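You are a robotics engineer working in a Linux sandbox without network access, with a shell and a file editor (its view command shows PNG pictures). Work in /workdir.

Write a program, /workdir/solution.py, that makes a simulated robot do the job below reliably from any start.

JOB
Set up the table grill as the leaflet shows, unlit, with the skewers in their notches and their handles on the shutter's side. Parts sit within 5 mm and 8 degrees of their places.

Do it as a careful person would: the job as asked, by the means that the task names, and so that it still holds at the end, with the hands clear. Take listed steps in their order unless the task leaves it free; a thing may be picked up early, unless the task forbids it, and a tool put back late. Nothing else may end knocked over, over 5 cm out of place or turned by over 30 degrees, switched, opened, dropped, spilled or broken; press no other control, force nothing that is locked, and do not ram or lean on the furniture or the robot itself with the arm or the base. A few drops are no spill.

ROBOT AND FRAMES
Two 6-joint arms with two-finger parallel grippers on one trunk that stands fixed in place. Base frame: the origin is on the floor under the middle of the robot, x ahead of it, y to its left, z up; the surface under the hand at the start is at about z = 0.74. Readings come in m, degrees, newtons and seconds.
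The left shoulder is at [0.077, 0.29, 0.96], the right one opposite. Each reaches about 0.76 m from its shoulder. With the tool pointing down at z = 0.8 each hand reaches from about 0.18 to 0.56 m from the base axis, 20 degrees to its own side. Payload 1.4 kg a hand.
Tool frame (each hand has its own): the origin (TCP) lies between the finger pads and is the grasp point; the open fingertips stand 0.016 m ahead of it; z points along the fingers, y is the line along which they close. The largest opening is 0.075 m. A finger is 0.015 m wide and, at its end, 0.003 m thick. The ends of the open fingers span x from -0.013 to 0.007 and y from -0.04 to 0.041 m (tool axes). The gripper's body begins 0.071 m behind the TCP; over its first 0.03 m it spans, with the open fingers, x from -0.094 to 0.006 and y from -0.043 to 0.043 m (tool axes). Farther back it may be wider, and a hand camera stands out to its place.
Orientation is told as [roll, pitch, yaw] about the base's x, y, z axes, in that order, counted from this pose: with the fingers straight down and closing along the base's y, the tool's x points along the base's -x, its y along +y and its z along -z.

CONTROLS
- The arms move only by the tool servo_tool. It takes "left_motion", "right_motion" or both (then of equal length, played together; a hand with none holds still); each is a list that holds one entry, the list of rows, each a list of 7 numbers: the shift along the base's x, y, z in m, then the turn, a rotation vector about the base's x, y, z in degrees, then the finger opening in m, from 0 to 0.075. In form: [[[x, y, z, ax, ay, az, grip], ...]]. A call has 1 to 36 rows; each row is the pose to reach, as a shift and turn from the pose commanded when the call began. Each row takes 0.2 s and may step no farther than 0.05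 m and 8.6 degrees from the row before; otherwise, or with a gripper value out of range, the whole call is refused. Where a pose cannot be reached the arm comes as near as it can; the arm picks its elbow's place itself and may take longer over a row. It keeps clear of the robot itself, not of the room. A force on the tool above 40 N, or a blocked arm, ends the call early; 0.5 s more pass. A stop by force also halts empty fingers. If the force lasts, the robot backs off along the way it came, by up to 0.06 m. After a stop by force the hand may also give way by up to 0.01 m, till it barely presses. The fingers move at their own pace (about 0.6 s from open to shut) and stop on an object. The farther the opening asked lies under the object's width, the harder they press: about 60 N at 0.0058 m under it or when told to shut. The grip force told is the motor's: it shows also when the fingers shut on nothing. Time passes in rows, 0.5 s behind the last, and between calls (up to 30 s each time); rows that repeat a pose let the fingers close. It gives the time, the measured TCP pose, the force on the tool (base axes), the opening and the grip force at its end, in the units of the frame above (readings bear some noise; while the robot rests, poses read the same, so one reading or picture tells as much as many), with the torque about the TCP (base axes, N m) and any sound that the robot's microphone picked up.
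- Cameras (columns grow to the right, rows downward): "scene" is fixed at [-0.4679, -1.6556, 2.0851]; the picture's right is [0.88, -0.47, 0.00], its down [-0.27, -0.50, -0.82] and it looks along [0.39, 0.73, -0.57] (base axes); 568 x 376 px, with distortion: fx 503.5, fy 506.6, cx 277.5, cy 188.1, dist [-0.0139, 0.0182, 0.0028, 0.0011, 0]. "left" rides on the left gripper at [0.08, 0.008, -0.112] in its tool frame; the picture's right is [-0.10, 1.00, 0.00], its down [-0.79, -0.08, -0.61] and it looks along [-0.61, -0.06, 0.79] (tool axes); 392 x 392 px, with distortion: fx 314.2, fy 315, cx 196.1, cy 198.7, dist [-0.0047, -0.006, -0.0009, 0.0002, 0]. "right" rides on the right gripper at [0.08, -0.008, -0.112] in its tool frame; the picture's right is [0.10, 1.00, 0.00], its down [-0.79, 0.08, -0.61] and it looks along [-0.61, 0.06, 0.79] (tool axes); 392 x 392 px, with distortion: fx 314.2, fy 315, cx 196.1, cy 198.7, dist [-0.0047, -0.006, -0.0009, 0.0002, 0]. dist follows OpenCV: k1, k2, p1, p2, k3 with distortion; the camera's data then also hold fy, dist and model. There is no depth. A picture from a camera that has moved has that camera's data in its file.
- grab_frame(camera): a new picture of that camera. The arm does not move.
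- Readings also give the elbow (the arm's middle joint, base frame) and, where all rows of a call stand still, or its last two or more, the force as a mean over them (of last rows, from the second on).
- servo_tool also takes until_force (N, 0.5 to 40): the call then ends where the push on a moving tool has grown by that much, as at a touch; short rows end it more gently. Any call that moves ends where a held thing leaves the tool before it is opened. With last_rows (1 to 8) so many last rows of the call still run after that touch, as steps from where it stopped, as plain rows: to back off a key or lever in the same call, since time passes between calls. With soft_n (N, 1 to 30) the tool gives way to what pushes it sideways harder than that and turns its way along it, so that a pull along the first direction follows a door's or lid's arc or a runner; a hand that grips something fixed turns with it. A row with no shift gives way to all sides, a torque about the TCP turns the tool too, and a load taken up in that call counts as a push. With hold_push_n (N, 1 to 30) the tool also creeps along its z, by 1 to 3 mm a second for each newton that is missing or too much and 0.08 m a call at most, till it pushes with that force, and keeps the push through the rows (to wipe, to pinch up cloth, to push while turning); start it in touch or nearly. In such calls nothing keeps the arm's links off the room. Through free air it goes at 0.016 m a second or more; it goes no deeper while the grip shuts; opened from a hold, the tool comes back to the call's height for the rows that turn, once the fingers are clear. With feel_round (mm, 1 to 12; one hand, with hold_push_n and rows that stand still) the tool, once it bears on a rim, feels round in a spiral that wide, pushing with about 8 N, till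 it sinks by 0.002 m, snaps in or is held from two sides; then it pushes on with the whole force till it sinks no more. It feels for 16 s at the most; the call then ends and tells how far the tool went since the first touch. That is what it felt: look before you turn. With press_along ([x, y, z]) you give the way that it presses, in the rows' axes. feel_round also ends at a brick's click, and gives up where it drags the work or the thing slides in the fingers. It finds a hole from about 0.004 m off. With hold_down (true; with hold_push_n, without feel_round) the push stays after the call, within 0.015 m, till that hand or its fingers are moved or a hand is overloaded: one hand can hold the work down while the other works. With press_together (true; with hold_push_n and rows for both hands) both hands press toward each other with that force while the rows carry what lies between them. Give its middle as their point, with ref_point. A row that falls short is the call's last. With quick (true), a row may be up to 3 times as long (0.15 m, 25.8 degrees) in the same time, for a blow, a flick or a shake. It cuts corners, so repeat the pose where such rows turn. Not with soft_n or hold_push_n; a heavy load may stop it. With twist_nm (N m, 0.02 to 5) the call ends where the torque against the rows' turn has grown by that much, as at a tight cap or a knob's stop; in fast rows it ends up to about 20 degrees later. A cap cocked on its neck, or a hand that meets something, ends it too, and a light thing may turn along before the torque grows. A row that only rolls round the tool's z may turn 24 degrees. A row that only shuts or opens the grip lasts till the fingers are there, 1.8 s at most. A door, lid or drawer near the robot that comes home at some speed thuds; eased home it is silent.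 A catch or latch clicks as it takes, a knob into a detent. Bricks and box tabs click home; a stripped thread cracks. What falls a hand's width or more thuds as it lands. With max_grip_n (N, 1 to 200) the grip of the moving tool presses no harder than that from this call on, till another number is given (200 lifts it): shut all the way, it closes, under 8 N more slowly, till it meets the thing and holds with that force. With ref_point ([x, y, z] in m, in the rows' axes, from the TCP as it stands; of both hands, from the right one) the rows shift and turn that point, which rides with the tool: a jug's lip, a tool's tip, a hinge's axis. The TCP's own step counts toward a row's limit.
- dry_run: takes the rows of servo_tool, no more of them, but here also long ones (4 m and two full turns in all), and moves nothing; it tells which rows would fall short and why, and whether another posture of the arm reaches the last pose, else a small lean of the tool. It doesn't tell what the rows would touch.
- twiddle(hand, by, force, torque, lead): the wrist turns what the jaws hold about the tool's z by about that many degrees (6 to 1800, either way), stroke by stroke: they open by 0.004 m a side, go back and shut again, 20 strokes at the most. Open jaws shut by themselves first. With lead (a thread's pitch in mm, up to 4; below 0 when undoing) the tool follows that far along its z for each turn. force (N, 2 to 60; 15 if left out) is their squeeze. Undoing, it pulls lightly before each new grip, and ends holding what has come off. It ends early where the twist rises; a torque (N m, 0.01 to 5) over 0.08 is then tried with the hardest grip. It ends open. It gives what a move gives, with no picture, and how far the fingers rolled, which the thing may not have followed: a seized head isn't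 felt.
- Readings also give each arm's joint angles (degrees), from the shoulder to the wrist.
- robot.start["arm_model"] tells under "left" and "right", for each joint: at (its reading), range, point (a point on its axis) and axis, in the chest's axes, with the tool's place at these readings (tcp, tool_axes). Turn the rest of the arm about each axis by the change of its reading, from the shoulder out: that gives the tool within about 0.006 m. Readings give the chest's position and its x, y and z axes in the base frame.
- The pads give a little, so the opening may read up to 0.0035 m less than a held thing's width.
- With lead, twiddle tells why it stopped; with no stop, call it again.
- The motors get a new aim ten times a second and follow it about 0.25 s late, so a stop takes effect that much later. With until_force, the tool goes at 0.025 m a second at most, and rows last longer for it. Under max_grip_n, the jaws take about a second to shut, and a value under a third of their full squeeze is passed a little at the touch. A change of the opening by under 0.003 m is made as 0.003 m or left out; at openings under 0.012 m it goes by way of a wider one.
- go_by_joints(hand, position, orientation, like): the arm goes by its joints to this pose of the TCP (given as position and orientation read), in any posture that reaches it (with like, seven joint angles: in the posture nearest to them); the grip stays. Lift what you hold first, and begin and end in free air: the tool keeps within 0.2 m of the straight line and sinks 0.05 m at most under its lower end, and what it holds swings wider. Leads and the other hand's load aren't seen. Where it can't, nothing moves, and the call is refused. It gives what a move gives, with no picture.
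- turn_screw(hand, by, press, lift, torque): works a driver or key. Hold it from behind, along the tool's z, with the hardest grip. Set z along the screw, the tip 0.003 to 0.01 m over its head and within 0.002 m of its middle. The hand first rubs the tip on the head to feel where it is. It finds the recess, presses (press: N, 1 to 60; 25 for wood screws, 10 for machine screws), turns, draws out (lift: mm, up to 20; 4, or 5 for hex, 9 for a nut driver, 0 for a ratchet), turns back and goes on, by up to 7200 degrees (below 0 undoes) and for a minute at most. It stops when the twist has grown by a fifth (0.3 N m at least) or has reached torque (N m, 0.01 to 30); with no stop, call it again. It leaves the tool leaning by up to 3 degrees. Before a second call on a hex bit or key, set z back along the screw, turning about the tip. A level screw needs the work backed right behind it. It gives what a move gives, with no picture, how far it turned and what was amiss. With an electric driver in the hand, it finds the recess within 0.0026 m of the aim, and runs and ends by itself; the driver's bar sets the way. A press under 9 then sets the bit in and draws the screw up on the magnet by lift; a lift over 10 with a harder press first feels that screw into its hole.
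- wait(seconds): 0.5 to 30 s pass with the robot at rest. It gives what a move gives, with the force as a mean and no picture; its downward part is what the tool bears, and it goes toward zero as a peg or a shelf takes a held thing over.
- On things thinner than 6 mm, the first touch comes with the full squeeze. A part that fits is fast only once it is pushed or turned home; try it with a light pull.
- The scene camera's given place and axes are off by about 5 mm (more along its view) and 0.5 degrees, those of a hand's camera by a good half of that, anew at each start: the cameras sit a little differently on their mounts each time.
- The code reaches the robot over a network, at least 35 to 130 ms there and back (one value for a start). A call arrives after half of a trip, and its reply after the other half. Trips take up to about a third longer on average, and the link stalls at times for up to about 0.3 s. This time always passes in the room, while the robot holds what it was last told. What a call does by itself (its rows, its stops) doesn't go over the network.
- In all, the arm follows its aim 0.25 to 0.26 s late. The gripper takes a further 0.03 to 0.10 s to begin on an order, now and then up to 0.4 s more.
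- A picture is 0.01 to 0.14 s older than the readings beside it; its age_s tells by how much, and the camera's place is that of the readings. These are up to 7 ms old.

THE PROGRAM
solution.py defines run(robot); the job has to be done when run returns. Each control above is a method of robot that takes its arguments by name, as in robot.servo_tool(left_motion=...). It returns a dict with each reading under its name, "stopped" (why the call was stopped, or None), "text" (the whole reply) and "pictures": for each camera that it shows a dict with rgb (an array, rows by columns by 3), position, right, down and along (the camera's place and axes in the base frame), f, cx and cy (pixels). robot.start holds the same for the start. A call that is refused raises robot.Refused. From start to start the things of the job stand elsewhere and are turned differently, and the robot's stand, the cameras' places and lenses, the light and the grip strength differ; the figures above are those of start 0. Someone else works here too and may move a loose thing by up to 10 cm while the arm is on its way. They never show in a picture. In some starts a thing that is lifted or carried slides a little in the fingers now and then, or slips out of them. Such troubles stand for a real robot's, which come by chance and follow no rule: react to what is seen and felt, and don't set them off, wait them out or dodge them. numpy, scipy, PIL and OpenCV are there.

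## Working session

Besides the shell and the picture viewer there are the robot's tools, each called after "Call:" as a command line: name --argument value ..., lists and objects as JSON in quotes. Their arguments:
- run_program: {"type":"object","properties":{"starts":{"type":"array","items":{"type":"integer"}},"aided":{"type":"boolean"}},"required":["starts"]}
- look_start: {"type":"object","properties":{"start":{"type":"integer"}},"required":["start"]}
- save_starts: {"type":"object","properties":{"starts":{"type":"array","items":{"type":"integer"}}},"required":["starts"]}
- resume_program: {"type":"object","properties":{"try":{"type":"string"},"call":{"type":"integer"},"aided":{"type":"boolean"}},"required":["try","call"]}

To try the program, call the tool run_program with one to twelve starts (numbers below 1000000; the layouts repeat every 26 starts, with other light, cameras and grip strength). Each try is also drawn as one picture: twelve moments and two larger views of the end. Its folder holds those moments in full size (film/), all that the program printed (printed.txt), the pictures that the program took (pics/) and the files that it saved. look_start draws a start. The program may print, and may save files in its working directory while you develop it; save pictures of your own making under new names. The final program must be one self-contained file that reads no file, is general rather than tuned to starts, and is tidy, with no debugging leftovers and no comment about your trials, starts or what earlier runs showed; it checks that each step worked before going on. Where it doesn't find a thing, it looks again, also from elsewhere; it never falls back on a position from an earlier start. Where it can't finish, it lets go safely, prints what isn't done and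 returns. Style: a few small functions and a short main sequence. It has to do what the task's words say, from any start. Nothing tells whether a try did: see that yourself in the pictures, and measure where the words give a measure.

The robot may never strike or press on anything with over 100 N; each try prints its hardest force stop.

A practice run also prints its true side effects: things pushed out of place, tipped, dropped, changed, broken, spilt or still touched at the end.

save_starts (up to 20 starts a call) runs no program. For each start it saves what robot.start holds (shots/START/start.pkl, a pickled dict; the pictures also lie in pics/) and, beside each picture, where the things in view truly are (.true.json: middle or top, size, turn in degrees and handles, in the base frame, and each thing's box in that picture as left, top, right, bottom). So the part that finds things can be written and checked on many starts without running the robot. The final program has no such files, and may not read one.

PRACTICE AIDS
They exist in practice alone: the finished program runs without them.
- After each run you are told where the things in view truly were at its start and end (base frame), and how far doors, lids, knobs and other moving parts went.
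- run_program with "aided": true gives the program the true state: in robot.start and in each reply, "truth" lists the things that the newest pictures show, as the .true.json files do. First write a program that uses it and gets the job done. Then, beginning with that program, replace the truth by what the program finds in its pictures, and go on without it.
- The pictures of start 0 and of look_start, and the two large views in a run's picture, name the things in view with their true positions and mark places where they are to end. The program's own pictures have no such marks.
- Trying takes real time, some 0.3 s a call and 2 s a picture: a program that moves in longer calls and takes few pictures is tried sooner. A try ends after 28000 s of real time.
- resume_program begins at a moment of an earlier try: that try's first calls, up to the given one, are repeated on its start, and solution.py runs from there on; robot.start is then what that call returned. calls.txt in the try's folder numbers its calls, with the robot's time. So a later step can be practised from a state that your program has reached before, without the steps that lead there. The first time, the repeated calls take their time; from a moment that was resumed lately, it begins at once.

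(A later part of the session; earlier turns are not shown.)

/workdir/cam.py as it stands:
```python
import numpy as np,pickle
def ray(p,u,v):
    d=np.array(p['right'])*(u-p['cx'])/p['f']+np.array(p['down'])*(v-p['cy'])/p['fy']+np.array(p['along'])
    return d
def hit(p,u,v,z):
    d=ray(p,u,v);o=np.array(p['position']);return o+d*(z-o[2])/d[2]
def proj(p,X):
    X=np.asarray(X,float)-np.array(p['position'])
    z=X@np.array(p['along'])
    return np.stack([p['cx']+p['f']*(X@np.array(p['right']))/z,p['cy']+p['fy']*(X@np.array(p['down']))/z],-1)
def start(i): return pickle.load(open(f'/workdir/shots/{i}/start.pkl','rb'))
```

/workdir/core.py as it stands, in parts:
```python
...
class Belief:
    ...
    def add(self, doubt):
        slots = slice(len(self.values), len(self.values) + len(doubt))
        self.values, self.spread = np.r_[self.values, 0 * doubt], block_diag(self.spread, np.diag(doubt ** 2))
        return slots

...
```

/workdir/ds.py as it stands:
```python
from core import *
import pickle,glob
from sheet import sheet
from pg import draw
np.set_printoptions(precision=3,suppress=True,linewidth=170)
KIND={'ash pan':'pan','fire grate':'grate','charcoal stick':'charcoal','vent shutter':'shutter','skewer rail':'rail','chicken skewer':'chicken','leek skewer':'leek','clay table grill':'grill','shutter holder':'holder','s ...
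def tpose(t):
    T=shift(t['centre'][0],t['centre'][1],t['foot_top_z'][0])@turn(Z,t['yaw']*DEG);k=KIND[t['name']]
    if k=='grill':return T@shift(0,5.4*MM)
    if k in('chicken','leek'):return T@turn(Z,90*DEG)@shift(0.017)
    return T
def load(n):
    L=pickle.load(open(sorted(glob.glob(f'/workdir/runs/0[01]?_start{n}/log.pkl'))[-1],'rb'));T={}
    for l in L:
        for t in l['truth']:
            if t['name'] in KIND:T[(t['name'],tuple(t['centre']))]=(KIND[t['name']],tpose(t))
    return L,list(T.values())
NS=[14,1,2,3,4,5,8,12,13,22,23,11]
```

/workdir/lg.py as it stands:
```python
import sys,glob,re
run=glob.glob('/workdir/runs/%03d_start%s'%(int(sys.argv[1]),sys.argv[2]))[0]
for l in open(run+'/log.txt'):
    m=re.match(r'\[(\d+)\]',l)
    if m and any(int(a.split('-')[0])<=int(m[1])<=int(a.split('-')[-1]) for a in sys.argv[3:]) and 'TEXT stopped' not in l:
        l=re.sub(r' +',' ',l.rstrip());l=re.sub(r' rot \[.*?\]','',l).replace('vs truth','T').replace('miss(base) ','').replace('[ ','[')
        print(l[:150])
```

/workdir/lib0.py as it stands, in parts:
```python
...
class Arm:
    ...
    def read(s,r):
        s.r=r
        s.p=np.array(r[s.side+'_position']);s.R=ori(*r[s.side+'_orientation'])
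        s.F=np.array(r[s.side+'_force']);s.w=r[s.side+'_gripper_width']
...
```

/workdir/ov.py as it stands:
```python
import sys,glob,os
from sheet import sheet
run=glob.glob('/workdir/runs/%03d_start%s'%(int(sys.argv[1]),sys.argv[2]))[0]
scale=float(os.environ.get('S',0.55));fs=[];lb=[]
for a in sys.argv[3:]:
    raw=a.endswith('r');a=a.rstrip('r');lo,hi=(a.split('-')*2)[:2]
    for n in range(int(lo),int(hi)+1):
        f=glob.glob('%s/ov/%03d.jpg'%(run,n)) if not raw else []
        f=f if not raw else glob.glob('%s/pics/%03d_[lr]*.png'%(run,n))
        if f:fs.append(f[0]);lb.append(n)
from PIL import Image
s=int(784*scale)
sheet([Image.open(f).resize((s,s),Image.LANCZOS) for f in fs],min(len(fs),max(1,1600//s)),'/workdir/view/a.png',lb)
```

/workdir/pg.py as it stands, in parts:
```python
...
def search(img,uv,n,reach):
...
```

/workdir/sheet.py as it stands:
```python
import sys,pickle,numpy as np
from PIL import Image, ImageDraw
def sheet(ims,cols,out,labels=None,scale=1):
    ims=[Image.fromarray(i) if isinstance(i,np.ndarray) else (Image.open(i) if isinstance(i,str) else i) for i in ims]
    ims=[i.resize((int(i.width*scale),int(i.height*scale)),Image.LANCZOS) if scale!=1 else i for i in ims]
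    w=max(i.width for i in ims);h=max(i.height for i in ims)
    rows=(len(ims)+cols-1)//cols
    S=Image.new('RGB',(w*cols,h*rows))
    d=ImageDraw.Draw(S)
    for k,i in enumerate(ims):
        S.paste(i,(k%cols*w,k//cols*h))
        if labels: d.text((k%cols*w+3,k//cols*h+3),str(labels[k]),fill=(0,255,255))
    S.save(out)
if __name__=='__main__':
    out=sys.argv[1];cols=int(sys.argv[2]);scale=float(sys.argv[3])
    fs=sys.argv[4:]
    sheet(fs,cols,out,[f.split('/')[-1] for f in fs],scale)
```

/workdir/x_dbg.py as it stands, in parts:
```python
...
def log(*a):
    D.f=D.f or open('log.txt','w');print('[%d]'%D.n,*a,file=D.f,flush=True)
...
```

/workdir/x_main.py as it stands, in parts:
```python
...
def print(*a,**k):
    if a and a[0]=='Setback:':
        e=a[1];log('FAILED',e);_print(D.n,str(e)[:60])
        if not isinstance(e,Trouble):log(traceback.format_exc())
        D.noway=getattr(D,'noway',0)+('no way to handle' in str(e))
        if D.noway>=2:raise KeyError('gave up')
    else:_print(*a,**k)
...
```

```bash
cd /workdir; python lg.py 23 81 405-429 | cut -c1-130; S=0.5 python ov.py 23 81 412-429; ls runs/023_start81/film | head -20
```

```text
[405] grip 44.0 -> 43.7
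[406] go l [-12.8 45. 78.7 63.8 -23.5 -102.2] miss [0.2 0.6 -0.4 -0.2 0.3 0.5] 0.1s
[407] loc l chicken 0.91*/0.91 167 moved (-0.3 1.3 0.6|-0.0 -0.2 0.2) T [-1.5 -1.1 0.4] tilt 0
[407] loc l platter 0.93 158 moved (0.0 0.2 1.0|-0.2 0.0 -0.2) T [-1.7 -1.2 0.5] tilt 0
[407] loc l chicken 0.87*/0.90 122 moved (-0.6 0.7 0.0|-0.0 -0.1 0.0) T [-0.5 -1.1 0.6] tilt 0
[408] move [-0.3 -0.5 1.9] F [-0.3 -0.9 0.1]
[409] loc l chicken 0.91*/0.89 167 moved (1.2 -0.2 0.1|-0.1 -0.0 0.2) T [-2.3 -0.8 0.3] tilt 0
[410] move [0.5 1. 0.7] F [-1.3 0.6 0.2]
[411] move [-0.2 -0.8 0. ] F [-3.1 -0.8 0.7]
[412] grip 0.0 -> 25.5
[413] move [-0. -0.3 -2.4] F [-0.1 0.3 -2.6]
[413] cheapest 1.1 0.0s
[414] go l [-37.3 33.9 81.1 34.1 -1.4 -42.6] miss [0.1 -0.2 -0.2 0.8 -0.3 -0.2] 1.9s
[415] loc l chicken 0.90*/0.91 132 moved (-0.2 -0.2 0.2|-1.4 -0.1 0.3) T [0.7 -0. 1. ] tilt 20
[415] loc l grill 0.93 275 moved (0.5 -0.8 0.0|-0.2 -0.0 -0.0) T [14. 8.1 -0. ]
[415] cheapest 1.1 0.0s
[415] release (-0.0 -2.3 1.3|-12.8 -0.0 0.0) opening 31
[416] go l [-35.4 55.8 45.3 52.8 -4.7 -33. ] miss [0.1 0.1 -0.4 -0.1 1. -0.1] 0.2s
[417] move [-1.6 1.1 -1. ] F [1.3 0. 0. ]
[418] loc l chicken 0.88*/0.88 131 moved (-0.1 -0.0 -0.0|-0.0 0.1 -0.1) T [-0. 0.5 0.9] tilt 11
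[418] loc l grill 0.84 76 moved (-1.5 0.3 0.9|0.3 0.3 0.1) T [14. 8.1 -0. ]
[419] move [0.6 0.9 0.2] F [1.4 -1.5 0.1]
[420] move [0.4 1. -2.5] F [-3. 2.1 -1.5]
[421] move [-0.3 0.3 -0.3] F [4. -3.5 0. ]
[422] loc l chicken 0.96 121 moved (0.0 -0.2 -0.0|-0.8 0.0 0.0) T [1.2 0.2 0.6] tilt 11
[422] loc l grill 0.85 81 moved (0.2 -0.1 0.5|-0.0 -0.1 -0.0) T [14. 8.1 -0. ]
[422] bottom chicken [0.3 0.2 -0.8] top -0.3
[422] before release TRUE [-1. -0.1 0.1] yaw 0 tilt 11
[423] grip 31.0 -> 30.4
[424] move [1.5 -1.4 -1.6] F [1. -0.2 -1.9]
[425] grip 31.0 -> 30.4
[426] go l [-26.7 58.2 40.9 75.7 14.7 -98. ] miss [-0.2 -1.5 1.8 -0.9 -0.5 -0.1] 0.1s
[427] loc l grill 0.95 200 moved (-0.2 0.6 0.1|0.0 -0.0 0.1) T [14. 8.1 -0. ]
[427] inspect chicken 0.72 (0.5 0.5 0.1|2.1 -0.0 -0.3)
[428] go l [-35.1 49.1 51.2 61.1 23. 67.8] miss [-0.1 -0.2 0.7 -0.6 -0.6 -1. ] 0.1s
[429] loc l grill 0.96 140 moved (1.9 -1.0 0.7|-0.1 -0.3 -0.2) T [14. 8.1 -0. ]
[429] inspect chicken 0.66 (0.2 0.9 0.2|3.7 0.4 -0.3)
[429] inspected chicken 0.66/0.66/0.79 err [-0.2 0.4 0.2] tilt 48 TRUE [-0. -0.1 0.1] yaw 0 tilt 48
[429] PLACED chicken (0.2 0.9 0.2|3.7 0.4 -0.3) True
[429] CHECKPOINT 2 cpu 149 wall 1191
[429] cheapest inf 2.2s
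[429] cheapest 7.4 0.5s
[429] cheapest 12.4 1.5s
00_0s.png
01_40s.png
02_84s.png
03_107s.png
04_157s.png
05_225s.png
06_324s.png
07_478s.png
08_661s.png
09_781s.png
10_928s.png
11_984s.png
```

View /workdir/view/a.png

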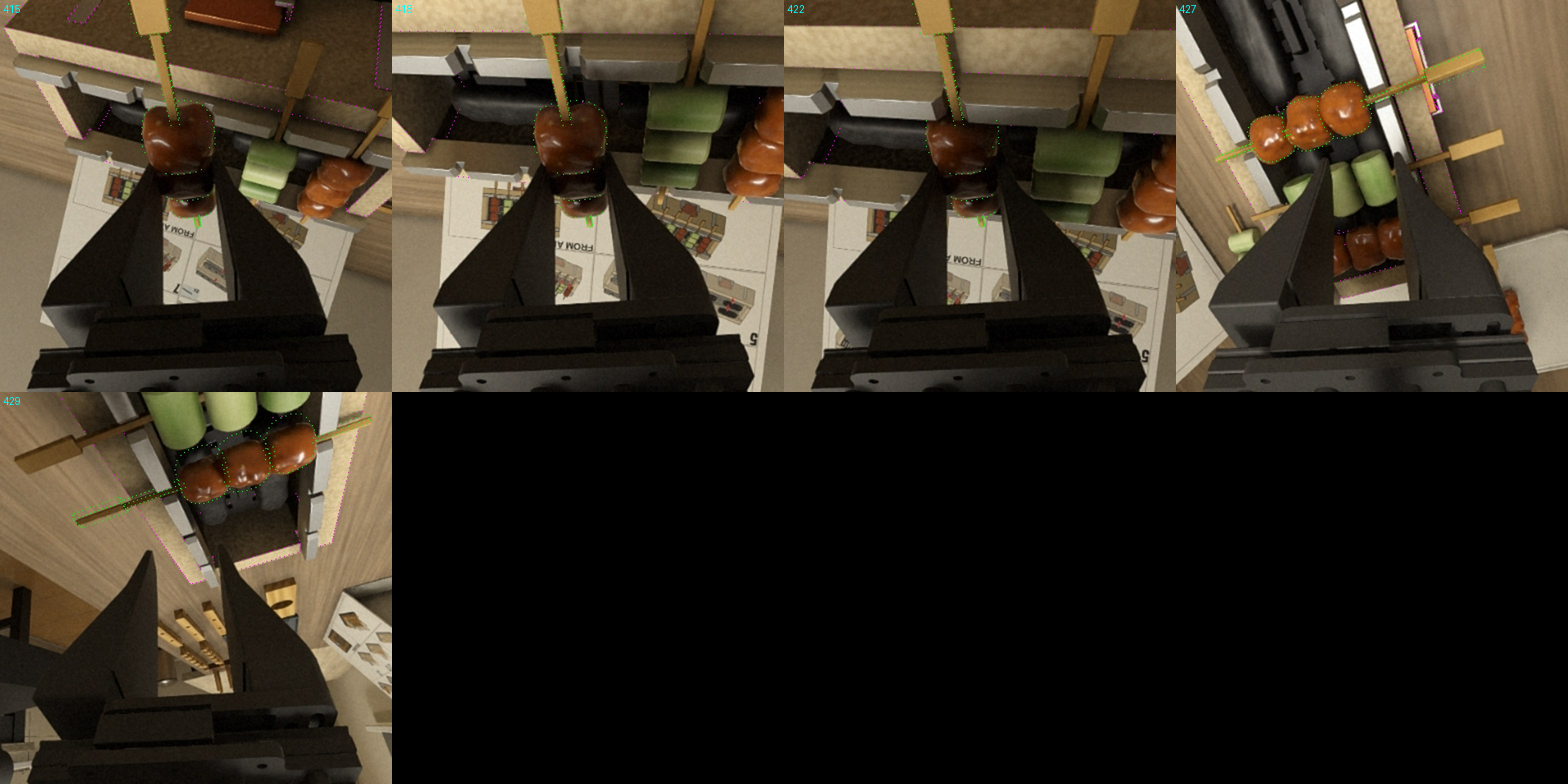

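```bash
cd /workdir; cat > st2.py <<'E'
import glob,re,sys,numpy as np,pickle
np.set_printoptions(precision=1,suppress=True,linewidth=200)
out=[]
for f in sorted(sum((glob.glob('runs/%03d_*/log.txt'%int(r)) for r in sys.argv[1:]),[])):
    T=open(f).read()
    for seg in T.split('CHECKPOINT'):
        if 'inspected charcoal' not in seg or 'before release' not in seg:continue
        pre,post=seg.split('grip 0.0',1)
        post,rest=post.split('before release',1)
        g=lambda s:[(int(n),np.fromstring(t,sep=' ')) for n,t in re.findall(r'loc . charcoal \S+ (\d+) moved .*? vs truth \[(.*?)\]',s)]
        a,b=g(pre),g(post)
        gr=re.findall(r'loc . grill \S+ (\d+) moved \((.*?)\|',post)
        miss=re.findall(r'(?:bottom charcoal|nudged) \[(.*?)\]',post)[-1]
        rel=re.findall(r'release \((.*?)\) opening (\d+)',post)[-1]
        tr=np.fromstring(re.search(r'TRUE \[(.*?)\]',rest)[1],sep=' ')
        m=re.search(r'inspected \w+ \S+ err \[(.*?)\] tilt \S+ TRUE \[(.*?)\]',rest)
        if not m:continue
        fin=np.fromstring(m[2],sep=' ')
        j=np.fromstring(re.findall(r'go . \[(.*?)\]',post)[-1],sep=' ')
        print(f.split('/')[1][4:].replace('start',''),'hand',' '.join('%d:%.1f,%.1f'%(n,t[0],t[1]) for n,t in b[-3:]),'| grill',gr[-1][0],'miss',np.fromstring(miss,sep=' ')[:2],'drop %s lean %s'%(rel[0].split('|')[0].split()[2],rel[0].split('|')[1].split()[0]),'pre',tr[:2],'fin',fin[:2],'ierr',np.fromstring(m[1],sep=' ')[:2])
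E
python st2.py 22 23 | cut -c1-170; python - <<'E'
import json,glob
s=set()
for f in glob.glob('/workdir/shots/*/pics/*scene.true.json')[:6]:
    d=json.load(open(f));d=d if isinstance(d,list) else d.get('things',d)
    for t in d:
        if 'charcoal' in t['name']:s.add(str(t['size']))
print(s)
E
```

```text
52 hand 45:2.6,-2.0 46:1.7,-1.0 41:-0.1,0.2 | grill 102 miss [ 0.4 -0.9] drop 2.0 lean 0.0 pre [1. 0.] fin [1. 2.] ierr [-1.1 -1.4]
52 hand 51:-1.2,-0.1 52:-0.3,0.5 52:-0.4,-0.2 | grill 80 miss [0.7 0.8] drop -1.0 lean -0.0 pre [-0.  1.] fin [-0.  3.] ierr [-1.3 -0.1]
52 hand 25:0.4,-1.6 22:-2.7,-1.7 24:-2.3,-1.4 | grill 118 miss [-0.7  0.7] drop -1.0 lean 0.0 pre [2. 2.] fin [1. 3.] ierr [ 0.1 -0.1]
53 hand 46:1.1,-0.2 49:-0.2,2.0 49:-0.2,0.6 | grill 98 miss [-0.4 -1.1] drop 2.0 lean 8.0 pre [ 0.9 -3. ] fin [ 0.2 -1.8] ierr [ 1.2 -0.3]
53 hand 43:-0.9,0.7 43:-1.4,0.7 28:-2.2,0.1 | grill 87 miss [0.2 0.7] drop 2.0 lean -0.0 pre [ 2.3 -1.6] fin [2.3 3.5] ierr [-1.   0.6]
55 hand 52:1.6,1.1 52:1.6,0.9 52:1.3,0.4 | grill 111 miss [-0.3  1.3] drop -1.0 lean -0.0 pre [-1.   0.1] fin [-2.   1.1] ierr [ 0.6 -0.1]
55 hand 49:-0.3,1.5 49:-1.2,0.6 49:0.0,0.4 | grill 97 miss [ 0.3 -0.8] drop 2.0 lean 0.0 pre [ 1.  -1.9] fin [1.  0.1] ierr [0.2 0.7]
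55 hand 22:2.3,-1.0 14:4.7,-0.8 11:3.7,0.3 | grill 179 miss [-0.  -0.6] drop 6.0 lean -0.0 pre [-3.  -0.9] fin [-3.   1.1] ierr [-0.5  0.5]
60 hand 51:-3.3,0.6 51:1.4,3.1 50:-1.8,1.4 | grill 114 miss [-0.6  1.1] drop -1.0 lean 0.0 pre [ 0.  -0.9] fin [-1.   1.1] ierr [-0.9  0.7]
60 hand 23:-0.1,0.4 12:3.2,1.8 6:0.8,0.1 | grill 165 miss [-0.4  1. ] drop 2.0 lean -0.0 pre [-1.  -0.9] fin [-1.   1.1] ierr [-1.3 -0.1]
60 hand 23:-7.5,-1.1 21:-7.2,0.3 8:-9.3,0.4 | grill 249 miss [-0.2 -0.4] drop 18.0 lean 0.0 pre [9.3 2. ] fin [ 8.1 -1.8] ierr [-4.8  1.8]
60 hand 19:-4.9,0.9 12:-0.3,1.0 8:-2.0,0.7 | grill 222 miss [0. 1.] drop 11.0 lean -0.0 pre [0.4 1.1] fin [-0.5  3.1] ierr [1.1 0.2]
61 hand 20:1.4,0.9 9:-0.5,1.8 7:1.7,0.3 | grill 134 miss [-0.2  0.8] drop 2.0 lean 4.0 pre [-1.  -0.9] fin [-1.  -1.9] ierr [0.  0.9]
61 hand 51:-0.0,1.7 50:-1.2,0.4 50:-0.0,1.2 | grill 100 miss [ 0.2 -0.1] drop 2.0 lean -0.0 pre [-0.  -0.9] fin [-1.   0.1] ierr [ 1.8 -0.5]
61 hand 20:-2.4,0.6 20:-2.5,-0.1 20:-1.3,1.6 | grill 136 miss [ 0.7 -1.3] drop 2.0 lean 0.0 pre [1.  1.1] fin [3.  3.1] ierr [-2.   0.8]
63 hand 51:-0.9,1.1 51:-0.6,1.0 51:-1.5,0.9 | grill 107 miss [ 0.6 -0.8] drop -1.0 lean -0.0 pre [ 1.3 -1.1] fin [ 1.5 -0.1] ierr [-0.  0.]
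63 hand 45:-0.0,1.2 45:-1.2,-0.2 46:-0.1,0.9 | grill 95 miss [-0.3 -0.4] drop 2.0 lean 0.0 pre [ 0.2 -2.5] fin [ 0.5 -0.5] ierr [-0.6  0.4]
67 hand 50:0.3,-0.2 49:2.6,0.8 50:0.8,-0.2 | grill 92 miss [ 0.4 -0.7] drop 2.0 lean 8.0 pre [ 0.1 -2.5] fin [ 1.6 -0.9] ierr [ 0.2 -1. ]
67 hand 50:-2.1,2.1 50:-3.5,0.9 50:-3.4,0.5 | grill 73 miss [-0.1 -0.1] drop -1.0 lean 0.0 pre [ 3.6 -2.4] fin [ 4.  -4.6] ierr [-3.2  2.6]
67 hand 51:1.4,-0.4 50:-1.4,-0.4 50:-1.6,0.2 | grill 90 miss [-0.2 -0.6] drop 2.0 lean -0.0 pre [1.3 1.5] fin [1.3 1.5] ierr [-2.1 -2.1]
69 hand 51:0.6,0.3 51:0.7,0.5 51:0.3,-0.1 | grill 88 miss [0.1 0.7] drop 2.0 lean -0.0 pre [-0.  2.] fin [-1.  2.] ierr [-0.1 -2.2]
69 hand 51:-1.0,0.7 51:-1.5,0.6 51:-0.6,0.1 | grill 88 miss [-0.1  0.1] drop -1.0 lean 0.0 pre [1. 2.] fin [2. 2.] ierr [-0.7 -2.1]
69 hand 19:-0.9,0.7 20:-0.4,-0.4 19:-0.1,-1.2 | grill 125 miss [1.  0.4] drop 6.0 lean -0.0 pre [1. 1.] fin [-0.  4.] ierr [-1.4 -0.6]
69 hand 45:-0.1,-0.0 44:1.9,-0.7 44:1.5,-1.0 | grill 85 miss [-0.4 -0.5] drop -1.0 lean -0.0 pre [-0.  1.] fin [-0. -1.] ierr [0.2 1.8]
69 hand 24:-2.8,-2.0 16:0.5,-0.9 0:-1.0,-0.9 | grill 196 miss [-0.2  1. ] drop 6.0 lean -0.0 pre [-0.  2.] fin [-0.  2.] ierr [ 0.1 -0.5]
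74 hand 49:2.4,-0.1 49:2.2,1.2 49:2.0,-0.2 | grill 97 miss [-0.3 -0. ] drop 2.0 lean 4.0 pre [-2.  -0.7] fin [-2.  -0.7] ierr [ 1.5 -0.4]
74 hand 37:0.3,0.8 37:1.2,0.3 37:0.4,-0.1 | grill 95 miss [-0.3 -0.5] drop 2.0 lean -4.0 pre [-0.8 -0.7] fin [-0.1  0. ] ierr [-1.6  0.1]
74 hand 22:2.2,-1.2 21:1.7,-1.4 10:-0.1,-0.3 | grill 176 miss [0.2 0. ] drop 6.0 lean -0.0 pre [0.1 0.4] fin [-1.3  3.2] ierr [0.1 0.1]
74 hand 53:-3.1,-1.0 53:2.1,-0.0 53:2.5,0.1 | grill 161 miss [-2.  -1.1] drop 6.0 lean -0.0 pre [-4.4  1.8] fin [-6.5  2.5] ierr [ 1.5 -0.7]
74 hand 22:1.8,-1.4 22:0.5,1.3 22:0.9,-0.9 | grill 127 miss [-0.3  0.8] drop 6.0 lean 0.0 pre [-0.8  1.1] fin [-1.6  0.4] ierr [-0.4  1.4]
76 hand 47:-0.5,0.2 45:-0.7,0.1 34:1.1,-0.1 | grill 122 miss [ 0.8 -0. ] drop 2.0 lean -0.0 pre [-2.5 -0.8] fin [-1.9  2.3] ierr [ 0.1 -0.6]
76 hand 45:-1.9,-0.9 45:-0.9,-0.8 36:-1.7,-0.5 | grill 96 miss [-0.5 -0.4] drop 2.0 lean -0.0 pre [ 0.8 -1.8] fin [0.5 0.2] ierr [-0.9 -0.8]
76 hand 18:0.1,0.5 17:0.9,0.1 17:0.1,-1.0 | grill 142 miss [-0.3  0.9] drop 11.0 lean 0.0 pre [-0.3  2.1] fin [-0.2  1.1] ierr [1.7 0.5]
79 hand 47:-2.2,1.1 47:-2.2,1.6 47:-2.2,1.5 | grill 91 miss [-0.6  0.3] drop 2.0 lean 8.0 pre [ 1.6 -4. ] fin [ 1.4 -0.9] ierr [-0.8  0.6]
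79 hand 49:-0.9,0.2 49:-2.5,-0.4 48:-1.3,1.8 | grill 113 miss [0.6 0.1] drop 2.0 lean -0.0 pre [ 0.2 -4.7] fin [ 0.  -1.5] ierr [-0.4  0.9]
79 hand 44:-2.6,-0.0 46:-1.0,-0.2 36:-1.5,0.3 | grill 94 miss [-0.6 -0.1] drop 2.0 lean -4.0 pre [ 2.1 -1.7] fin [2.6 0.3] ierr [-0.1  0.7]
79 hand 49:0.6,0.1 48:1.0,0.7 49:2.8,1.0 | grill 139 miss [-0.1 -0.4] drop 11.0 lean 4.0 pre [-2.2 -1.5] fin [-1.7  0.4] ierr [0.1 0.7]
81 hand 52:-0.3,2.3 53:-0.7,1.1 53:-1.5,0.2 | grill 94 miss [-0.5  0.8] drop -1.0 lean 4.0 pre [ 1.  -0.9] fin [1.  1.1] ierr [ 0.2 -0.4]
81 hand 47:-1.5,2.0 46:-1.3,1.7 47:-0.2,0.9 | grill 95 miss [-0.3  1.1] drop 2.0 lean 0.0 pre [-0.  -1.9] fin [-0.   1.1] ierr [-0.3  0.4]
81 hand 22:1.3,-1.0 23:-0.2,0.2 11:2.2,-0.2 | grill 188 miss [0.2 0.4] drop 6.0 lean -4.0 pre [-1.   1.1] fin [0.  0.1] ierr [-0.4  1. ]
81 hand 19:3.1,2.0 20:2.5,-0.7 9:5.0,1.7 | grill 135 miss [ 0.1 -0.4] drop 6.0 lean -0.0 pre [-5.  -1.9] fin [-5.  -1.9] ierr [0.9 1.1]
83 hand 50:-0.2,-0.7 50:-2.4,-0.9 49:-2.9,-0.7 | grill 90 miss [-0.   0.7] drop 2.0 lean -0.0 pre [1.  1.1] fin [1.  2.1] ierr [-2.  -0.6]
83 hand 22:-1.8,-2.9 16:0.0,-0.6 7:1.7,0.2 | grill 162 miss [-0.7 -0.7] drop 2.0 lean 0.0 pre [-2.  -0.9] fin [-2.   1.1] ierr [ 2.1 -0.6]
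83 hand 24:0.4,-2.3 17:-1.7,-2.5 11:0.8,-1.9 | grill 116 miss [-0.3 -0.8] drop 2.0 lean 0.0 pre [-1.   1.1] fin [-0.   0.1] ierr [ 0.4 -0.8]
83 hand 22:0.5,-0.6 22:-2.5,0.2 22:-1.2,-0.7 | grill 89 miss [0.4 0.5] drop 6.0 lean -0.0 pre [1.  1.1] fin [0.  3.1] ierr [0.5 1.7]
83 hand 15:-1.6,-1.5 15:-4.1,-0.5 15:-2.4,-1.3 | grill 100 miss [ 0.7 -0. ] drop 2.0 lean 0.0 pre [3.  1.1] fin [ 5.  -0.9] ierr [-0.7 -0.3]
83 hand 36:0.2,-0.5 37:-2.1,0.7 36:-1.8,0.9 | grill 114 miss [-0.7 -0.1] drop 2.0 lean -0.0 pre [ 1.  -0.9] fin [ 1.  -0.9] ierr [0.7 0.5]
87 hand 21:-0.8,0.4 10:-2.0,0.6 10:-0.7,-0.2 | grill 108 miss [-0.2 -0.2] drop 2.0 lean 4.0 pre [2.  0.1] fin [ 2.  -1.9] ierr [-0.  -0.5]
87 hand 50:-1.3,0.7 49:-3.3,-0.3 49:-2.3,-0.4 | grill 96 miss [-0.3  0.8] drop 6.0 lean 0.0 pre [2.  1.1] fin [-1.   2.1] ierr [-0.6 -0.6]
87 hand 48:-3.5,-2.4 48:-3.1,-2.0 48:-1.7,-1.0 | grill 81 miss [-0.6 -0.5] drop 2.0 lean 0.0 pre [2.  0.1] fin [1.  0.1] ierr [0.8 0.1]
87 hand 22:-0.5,0.2 18:0.1,0.0 10:1.2,0.5 | grill 153 miss [-0.5 -0.5] drop 6.0 lean -0.0 pre [-0.   3.1] fin [ 1.  -1.9] ierr [0.1 0.1]
89 hand 49:1.2,-0.1 49:1.3,-0.9 49:-0.1,-0.1 | grill 119 miss [-0.3 -0.9] drop 2.0 lean 0.0 pre [0.4 2.1] fin [0.4 2.1] ierr [ 2.1 -0. ]
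89 hand 43:-4.5,0.7 44:-1.8,0.7 28:-2.5,-0.5 | grill 97 miss [-0.1 -0.2] drop -1.0 lean 0.0 pre [ 2.  -1.4] fin [1.4 0.8] ierr [-1.7 -0.9]
89 hand 24:0.0,-0.2 25:0.0,-0.4 13:-0.1,0.2 | grill 170 miss [-0.1 -0.4] drop 2.0 lean -4.0 pre [-0.7  1.5] fin [0.5 2.2] ierr [-2.3 -0.3]
91 hand 24:-1.7,-0.4 11:-1.9,-0.0 10:-2.7,-0.7 | grill 148 miss [-0.5 -0.3] drop 2.0 lean 0.0 pre [1. 0.] fin [1. 0.] ierr [ 0.3 -0.1]
91 hand 53:-0.7,1.2 53:-2.9,0.8 54:-1.4,-0.0 | grill 104 miss [0.1 0.5] drop -1.0 lean 0.0 pre [4. 2.] fin [ 3. -1.] ierr [-0.9  1.5]
91 hand 20:0.1,-1.8 10:-1.0,-2.3 0:-3.1,-1.1 | grill 185 miss [ 0.6 -0.5] drop 2.0 lean -4.0 pre [1.  1.1] fin [1.  5.1] ierr [-1.7  0.6]
91 hand 41:-0.5,-0.5 41:-3.6,0.2 22:-3.2,-0.3 | grill 166 miss [-0.5  0.8] drop 11.0 lean 0.0 pre [2.  1.1] fin [3.  2.1] ierr [-0.9 -1.3]
91 hand 17:-1.0,-0.9 13:-0.6,-1.7 6:-0.4,-0.8 | grill 239 miss [0.2 0.3] drop 11.0 lean -0.0 pre [-0.   1.1] fin [-0.   2.1] ierr [0.6 0.1]
{'[0.085, 0.025, 0.023]'}
```

```bash
cd /workdir; cat > st3.py <<'E'
import glob,re,sys,numpy as np,pickle
np.set_printoptions(precision=1,suppress=True,linewidth=200)
out=[]
for f in sorted(sum((glob.glob('runs/%03d_*/log.txt'%int(r)) for r in sys.argv[1:]),[])):
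    T=open(f).read()
    try:rec=pickle.load(open(f.replace('log.txt','rec.pkl'),'rb'))
    except:continue
    for seg in T.split('CHECKPOINT'):
        if 'inspected charcoal' not in seg or 'opened TRUE' not in seg:continue
        pre,post=seg.split('grip 0.0',1)
        w=float(re.match(r' -> (\S+)',post)[1])
        post,rest=post.split('before release',1)
        rel=re.findall(r'release \((.*?)\) opening (\d+)',post)[-1]
        m=re.search(r'TRUE \[(.*?)\] yaw (\S+) tilt (\S+)',rest);tr=np.fromstring(m[1],sep=' ');tilt=m[3]
        m=re.search(r'\[(\d+)\]\s+opened TRUE \[(.*?)\] yaw (\S+) tilt (\S+)',rest);op=np.fromstring(m[2],sep=' ');n=int(m[1])
        side,j=re.findall(r'go (.) \[(.*?)\]',post)[-1];j=np.fromstring(j,sep=' ')
        s={'l':'left','r':'right'}[side]
        p0,p1=np.array(rec[n-3][1][s+'_position']),np.array(rec[n-2][1][s+'_position'])
        out.append((op[1]-tr[1],'%s %d %s j6 %.0f w %.1f open %s lean %s tilt %s z %.0f dy %.1f dx %.1f armshift %s'%(f.split('/')[1][4:].replace('start',''),n,side,j[5],w,rel[1],rel[0].split('|')[1].split()[0],tilt,tr[2],op[1]-tr[1],op[0]-tr[0],(p1-p0)*1000)))
for _,l in sorted(out):print(l)
E
python st3.py 22 23
```

```text
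Traceback (most recent call last):
  File "/workdir/st3.py", line 18, in <module>
    p0,p1=np.array(rec[n-3][1][s+'_position']),np.array(rec[n-2][1][s+'_position'])
                   ~~~~~~~~~~~^^^^^^^^^^^^^^^
KeyError: 'right_position'
```

```bash
cd /workdir; sed -i "s/p0,p1=np.array(rec\[n-3\]\[1\]\[s+'_position'\]),np.array(rec\[n-2\]\[1\]\[s+'_position'\])/p0,p1=[np.array(r[1][s+'_position']) for r in rec[n-5:n-1] if s+'_position' in r[1]][-2:]/" st3.py; python st3.py 22 23
```

```text
87 294 r j6 -66 w 22.6 open 28 lean -0.0 tilt 7 z 11 dy -5.0 dx 1.0 armshift [-0.1 -0.6 -0.8]
60 307 l j6 40 w 23.8 open 29 lean 0.0 tilt 5 z 15 dy -3.8 dx -1.2 armshift [-0.2 -0.5  0.2]
91 220 l j6 -116 w 21.8 open 27 lean 0.0 tilt 14 z 3 dy -3.0 dx -1.0 armshift [-3.   2.1 -2.1]
69 281 l j6 58 w 21.3 open 33 lean -0.0 tilt 10 z 1 dy -2.0 dx 0.0 armshift [-0.8  1.  -1.7]
83 372 l j6 66 w 19.4 open 31 lean 0.0 tilt 15 z 4 dy -2.0 dx 2.0 armshift [ 0.6 -1.   1. ]
87 174 l j6 63 w 21.7 open 27 lean 4.0 tilt 5 z 2 dy -2.0 dx 0.0 armshift [-2.2  0.7 -0.9]
81 217 l j6 63 w 22.4 open 28 lean -4.0 tilt 5 z 5 dy -1.0 dx 1.0 armshift [0.8 0.1 0.6]
83 289 l j6 76 w 22.6 open 28 lean 0.0 tilt 5 z 1 dy -1.0 dx 1.0 armshift [-0.8 -0.3  0.1]
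74 370 l j6 53 w 22.3 open 34 lean 0.0 tilt 5 z 7 dy -0.7 dx -0.8 armshift [-0.5 -0.3 -0.3]
69 197 l j6 54 w 22.8 open 28 lean -0.0 tilt 2 z 3 dy 0.0 dx -1.0 armshift [-1.   0.4 -0.9]
69 225 r j6 -52 w 21.6 open 33 lean 0.0 tilt 2 z 5 dy 0.0 dx 1.0 armshift [-0.2 -0.2 -0.7]
69 309 r j6 -60 w 23.7 open 29 lean -0.0 tilt 4 z 6 dy 0.0 dx 0.0 armshift [-1.  -0.1 -0.1]
74 251 l j6 58 w 22.4 open 28 lean 4.0 tilt 5 z 5 dy 0.0 dx 0.0 armshift [ 0.4  0.  -0.3]
81 245 r j6 -69 w 21.3 open 27 lean -0.0 tilt 1 z 5 dy 0.0 dx 0.0 armshift [ 2.   0.9 -0.2]
83 408 l j6 57 w 21.6 open 27 lean -0.0 tilt 0 z 1 dy 0.0 dx 0.0 armshift [ 0.  -0.4 -1.9]
87 231 r j6 115 w 22.6 open 28 lean 0.0 tilt 2 z 3 dy 0.0 dx -1.0 armshift [ 0.7 -0.6 -0.2]
89 224 l j6 57 w 15.9 open 33 lean 0.0 tilt 6 z 5 dy 0.0 dx 0.0 armshift [ 0.   0.2 -0.8]
91 191 l j6 73 w 22.4 open 28 lean 0.0 tilt 1 z 2 dy 0.0 dx 0.0 armshift [1.1 0.2 0.4]
74 282 l j6 46 w 23.5 open 29 lean -4.0 tilt 3 z 2 dy 0.7 dx 0.7 armshift [1.1 1.6 0. ]
74 341 l j6 36 w 22.8 open 28 lean -0.0 tilt 1 z 14 dy 0.7 dx -2.1 armshift [ 1.3 -0.1  0. ]
89 360 l j6 54 w 22.7 open 28 lean -4.0 tilt 5 z 3 dy 0.7 dx 1.2 armshift [-0.9 -0.4  0.7]
83 228 l j6 66 w 22.6 open 33 lean -0.0 tilt 6 z 2 dy 1.0 dx 0.0 armshift [-0.1 -0.2 -1. ]
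87 202 r j6 -61 w 22.6 open 28 lean 0.0 tilt 7 z 7 dy 1.0 dx -3.0 armshift [-0.2  0.  -1.5]
91 507 l j6 68 w 21.1 open 27 lean 0.0 tilt 3 z 12 dy 1.0 dx 1.0 armshift [ 0.8  0.4 -1.9]
91 537 r j6 -66 w 22.1 open 28 lean -0.0 tilt 2 z 10 dy 1.0 dx 0.0 armshift [2.  0.3 0.2]
79 270 r j6 102 w 21.6 open 27 lean 4.0 tilt 4 z 13 dy 1.9 dx 0.5 armshift [2.6 1.3 0.3]
60 209 r j6 106 w 22.5 open 34 lean 0.0 tilt 18 z 5 dy 2.0 dx 0.0 armshift [ 1.2 -0.1  0.9]
60 234 r j6 -76 w 22.2 open 28 lean -0.0 tilt 12 z 2 dy 2.0 dx 0.0 armshift [ 2.2  0.6 -0.2]
60 350 r j6 -77 w 15.9 open 28 lean -0.0 tilt 0 z 10 dy 2.0 dx -0.9 armshift [2.4 0.6 0.8]
79 242 l j6 43 w 22.7 open 28 lean -4.0 tilt 3 z 1 dy 2.0 dx 0.5 armshift [ 2.9 -0.1 -0.1]
81 160 r j6 114 w 22.6 open 34 lean 4.0 tilt 8 z 1 dy 2.0 dx 0.0 armshift [ 0.2  0.3 -0.9]
83 258 r j6 -57 w 21.8 open 27 lean 0.0 tilt 10 z 2 dy 2.0 dx 0.0 armshift [2.6 0.8 0.9]
83 341 l j6 60 w 22.3 open 28 lean -0.0 tilt 2 z 7 dy 2.0 dx -1.0 armshift [ 1.9 -0.2  0.3]
89 268 r j6 -66 w 15.9 open 33 lean 0.0 tilt 7 z 2 dy 2.2 dx -0.6 armshift [ 1.   1.2 -0.4]
74 307 l j6 69 w 22.4 open 28 lean -0.0 tilt 2 z 9 dy 2.8 dx -1.4 armshift [1.1 1.4 0.1]
69 250 r j6 -45 w 21.9 open 27 lean -0.0 tilt 2 z 6 dy 3.0 dx -1.0 armshift [4.1 0.8 0.8]
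81 187 r j6 -63 w 21.6 open 33 lean 0.0 tilt 12 z 4 dy 3.0 dx 0.0 armshift [ 0.4  0.8 -0.4]
79 184 l j6 44 w 15.9 open 33 lean 8.0 tilt 8 z 2 dy 3.1 dx -0.2 armshift [-0.7  0.4 -0.4]
79 214 r j6 -73 w 21.8 open 33 lean -0.0 tilt 9 z 2 dy 3.2 dx -0.2 armshift [ 0.2  0.5 -0.2]
91 274 l j6 73 w 22.4 open 28 lean -4.0 tilt 4 z 2 dy 4.0 dx 0.0 armshift [ 1.6 -1.   0.4]
```

```bash
cd /workdir; cat > st4.py <<'E'
import glob,re,sys,numpy as np
n=0
for f in sorted(glob.glob('runs/0*/log.txt')):
    r=f.split('/')[1]
    if int(r[:3])<15:continue
    T=open(f).read();n+=1
    for m in re.finditer(r'\[(\d+)\] STOPPED[^\n]*left the tool',T):
        before=T[:m.start()];after=T[m.end():]
        kinds=re.findall(r'loc . (shutter|pan|grate|charcoal|rail|chicken|leek) ',before[before.rfind('grip 0.0')-900:before.rfind('grip 0.0')])
        k=kinds[-1] if kinds else '?'
        tl=re.findall(r'loc . %s [^\n]*tilt (\d+)'%k,after)[:8]
        print(r,m[1],k,'tilts after',tl)
print(n,'runs')
E
python st4.py
```

```text
019_start35 169 grate tilts after ['158', '158', '158', '158', '158']
019_start43 120 grate tilts after ['0', '0', '0', '0', '2', '7', '0']
019_start47 125 grate tilts after ['0', '0', '6', '7', '1']
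019_start47 279 charcoal tilts after ['103', '103', '100', '92', '92', '103', '103', '96']
021_start17 89 leek tilts after ['0', '0']
022_start52 206 charcoal tilts after ['0', '0', '3', '3', '1']
022_start60 128 grate tilts after ['0', '0', '18', '6', '1']
022_start67 192 charcoal tilts after ['75', '75', '104', '98', '99', '0', '0', '0']
023_start83 72 pan tilts after ['0', '0', '0', '5', '0', '0', '0', '0']
023_start83 479 chicken tilts after ['0', '0', '0', '5', '1', '0', '0', '0']
023_start89 152 charcoal tilts after ['0', '0', '8', '5', '6', '0', '0', '11']
023_start89 307 charcoal tilts after ['0', '0', '5', '5', '5', '0', '0', '0']
65 runs
```

```bash
cd /workdir; cat drawlay.py | head -40; cat far5.py | head -50; cat t16.py
```

```text
from ds import *
import sys
from PIL import Image,ImageDraw
LAY=pickle.load(open('layouts.pkl','rb'))
ns=list(map(int,sys.argv[1:]));S=420;W=420;H=330
im=Image.new('RGB',(W*3,H*((len(ns)+2)//3)),'white');d=ImageDraw.Draw(im)
COL=dict(grill='brown',pan='gray',grate='black',charcoal='blue',rail='purple',chicken='red',leek='green',holder='orange',shutter='orange',platter='cyan',leaflet='pink')
for i,n in enumerate(ns):
    ox,oy=W*(i%3),H*(i//3)
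    def px(p):return (ox+(0.58-p[1])*S,oy+(0.88-p[0])*S)
    L,leaf=LAY[n];G=[p for k,p in L if k=='grill'][0]
    for k,p in L+[('leaflet',G@shift(*leaf))]:
        f=apply(p,SHAPES[k].foot)[[0,1,3,2]];d.polygon([px(q) for q in f],outline=COL[k])
        if k in SKEWERS:q=px(apply(p,np.array([[-.09,0,0]]))[0]);d.ellipse((q[0]-2,q[1]-2,q[0]+2,q[1]+2),fill=COL[k])
    for s in(1,-1):
        for r in(.5,.6):
            d.line([px((0.06+r*np.cos(a),s*.3+r*np.sin(a))) for a in np.linspace(-1.2,1.2,30) if -.42<s*.3+r*np.sin(a)<.58],fill=(200,200,200))
    d.text((ox+3,oy+3),str(n),fill='black');d.rectangle((ox,oy,ox+W,oy+H),outline='black')
im.save('view/a.png')
import sys
exec(open('/workdir/far.py').read().split("if __name__=='__main__':\n  for n in range")[0])
def log(*a):print('  ',*a,flush=True)
out=[];b=bench(8);b.things=[t for t in b.things if t.kind not in('pan','grate','shutter','charcoal')]
try:advance(b,STEPS[8:])
except Trouble as e:print(e)
# offline run with a perfect robot and the true layout
import sys,os,time
os.makedirs('/tmp/fake',exist_ok=True)
exec(open('/workdir/core.py').read());exec(open('/workdir/x_dbg.py').read())
import core,t14,ds
from cam import start
class Fake:
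    class Refused(Exception):pass
    def __init__(s,n):
        s.start=start(n);s.r={k:v for k,v in s.start.items()};s.width=0.01
    def grab_frame(s,camera):
        a=next(a for a in D.bench.arms if a.side==camera);c=a.reading@a.camera.base
        return dict(pictures={camera:dict(s.start['pictures'][camera],position=c[:3,3],right=c[:3,0],down=c[:3,1],along=c[:3,2])})
    def servo_tool(s,**k):
        for side in('left','right'):
            if side+'_motion' in k:
                rows=np.array(k[side+'_motion'][0]);d=np.diff(np.vstack([0*rows[0],rows]),axis=0)
                assert len(rows)<=36 and norm(d[:,:3],axis=1).max()<=.05
                R=Rotation.from_rotvec(np.vstack([[0,0,0],rows[:,3:6]]),degrees=True);assert (R[1:]*R[:-1].inv()).magnitude().max()<8.6*DEG
                s.r[side+'_position']=s.r[side+'_position']+rows[-1,:3]
                s.r[side+'_orientation']=(R[-1]*Rotation.from_euler('xyz',s.r[side+'_orientation'],degrees=True)).as_euler('xyz',degrees=True)
                s.r[side+'_gripper_width']=max(rows[-1,6],s.width)
        return dict(s.r,stopped=None)
Shot.locate=lambda *a,**k:1.0
fit_with_leeway=lambda s,sp,l:(setattr(D,'sights',[]),(np.zeros(6),sp,1.0,0))[1]
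_take=take
def take(bench,pick,grip):
    R.width=grips(pick.part.kind)[2][grip];out.append('%s %s%.1f'%(pick.part.kind[:3],pick.arm.side[0],pick.least[grip]));_take(bench,pick,grip)
_ch=cheapest
def cheapest(plans,*a):
    r=_ch(plans,*a);D.cost=r[0];return r
_pc=plan_carry
def plan_carry(*a):
    r=_pc(*a);out.append('|%.1f'%D.cost);return r
def layout(n):
    return pickle.load(open('/workdir/layouts.pkl','rb'))[n]
if __name__=='__main__':
  for n in map(int,sys.argv[1:]):
    os.chdir('/workdir');R=Fake(n);BELIEF.__init__();T,leaf=layout(n);b=Bench(Spy(R));out=[];t0=time.time();os.chdir('/tmp/fake')
    for k,p in T:
        t=Thing(k,p,LYING)
        if k=='grill':b.grill=t
        else:b.things.append(t)
    b.site=b.grill.pose;b.things.append(Thing('leaflet',b.grill.pose@shift(*leaf)@turn(X,-30*DEG),LYING))
    for _ in range(24):
        if not pending(b):break
        kind,place=pending(b)[0]
        try:advance(b,pending(b))
        except Trouble as e:
            part=next((a.held for a in b.arms if a.held),None) or [t for t in b.things if t.kind==kind and not seated(t)][0]
            out.append('[%s %.2f %.2f]'%(e,*part.middle[:2]));part.put(place,LYING,b.grill)
            for a in b.arms:a.held=None
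    import resource;print(n,round(time.time()-t0),'%dMB'%(resource.getrusage(0).ru_maxrss/1000),' '.join(out),flush=True)
```

```bash
cd /workdir; python drawlay.py 16 23 8 11 24 15; ls shots | head -40 | tr '\n' ' '; python - <<'E'
import pickle,numpy as np
np.set_printoptions(precision=3,suppress=True)
L=pickle.load(open('layouts.pkl','rb'))
for n in (16,23,8):
    print(n,[(k,p[:2,3].round(3).tolist(),round(np.degrees(np.arctan2(p[1,0],p[0,0])))) for k,p in L[n][0] if p[0,3]>0.6 or k=='grill'],L[n][1])
E
```

```text
0 1 10 11 12 13 14 15 16 17 18 19 2 20 21 22 23 24 25 26 27 3 4 5 6 7 8 9 16 [('pan', [0.72, -0.291], -87), ('charcoal', [0.606, -0.394], 20), ('charcoal', [0.751, 0.072], 142), ('leek', [0.653, 0.278], 93), ('leek', [0.784, 0.257], 106), ('grill', [0.616, -0.037], -90)] [0.036 0.215]
23 [('pan', [0.684, -0.203], -102), ('charcoal', [0.763, 0.041], 73), ('leek', [0.621, 0.337], 92), ('leek', [0.769, 0.257], 107), ('grill', [0.615, 0.063], -90)] (0.03, 0.218)
8 [('pan', [0.727, -0.309], -81), ('leek', [0.608, 0.208], -95), ('leek', [0.682, 0.242], 90), ('chicken', [0.753, 0.141], -81), ('grill', [0.616, -0.037], -90)] (-0.018, 0.185)
```

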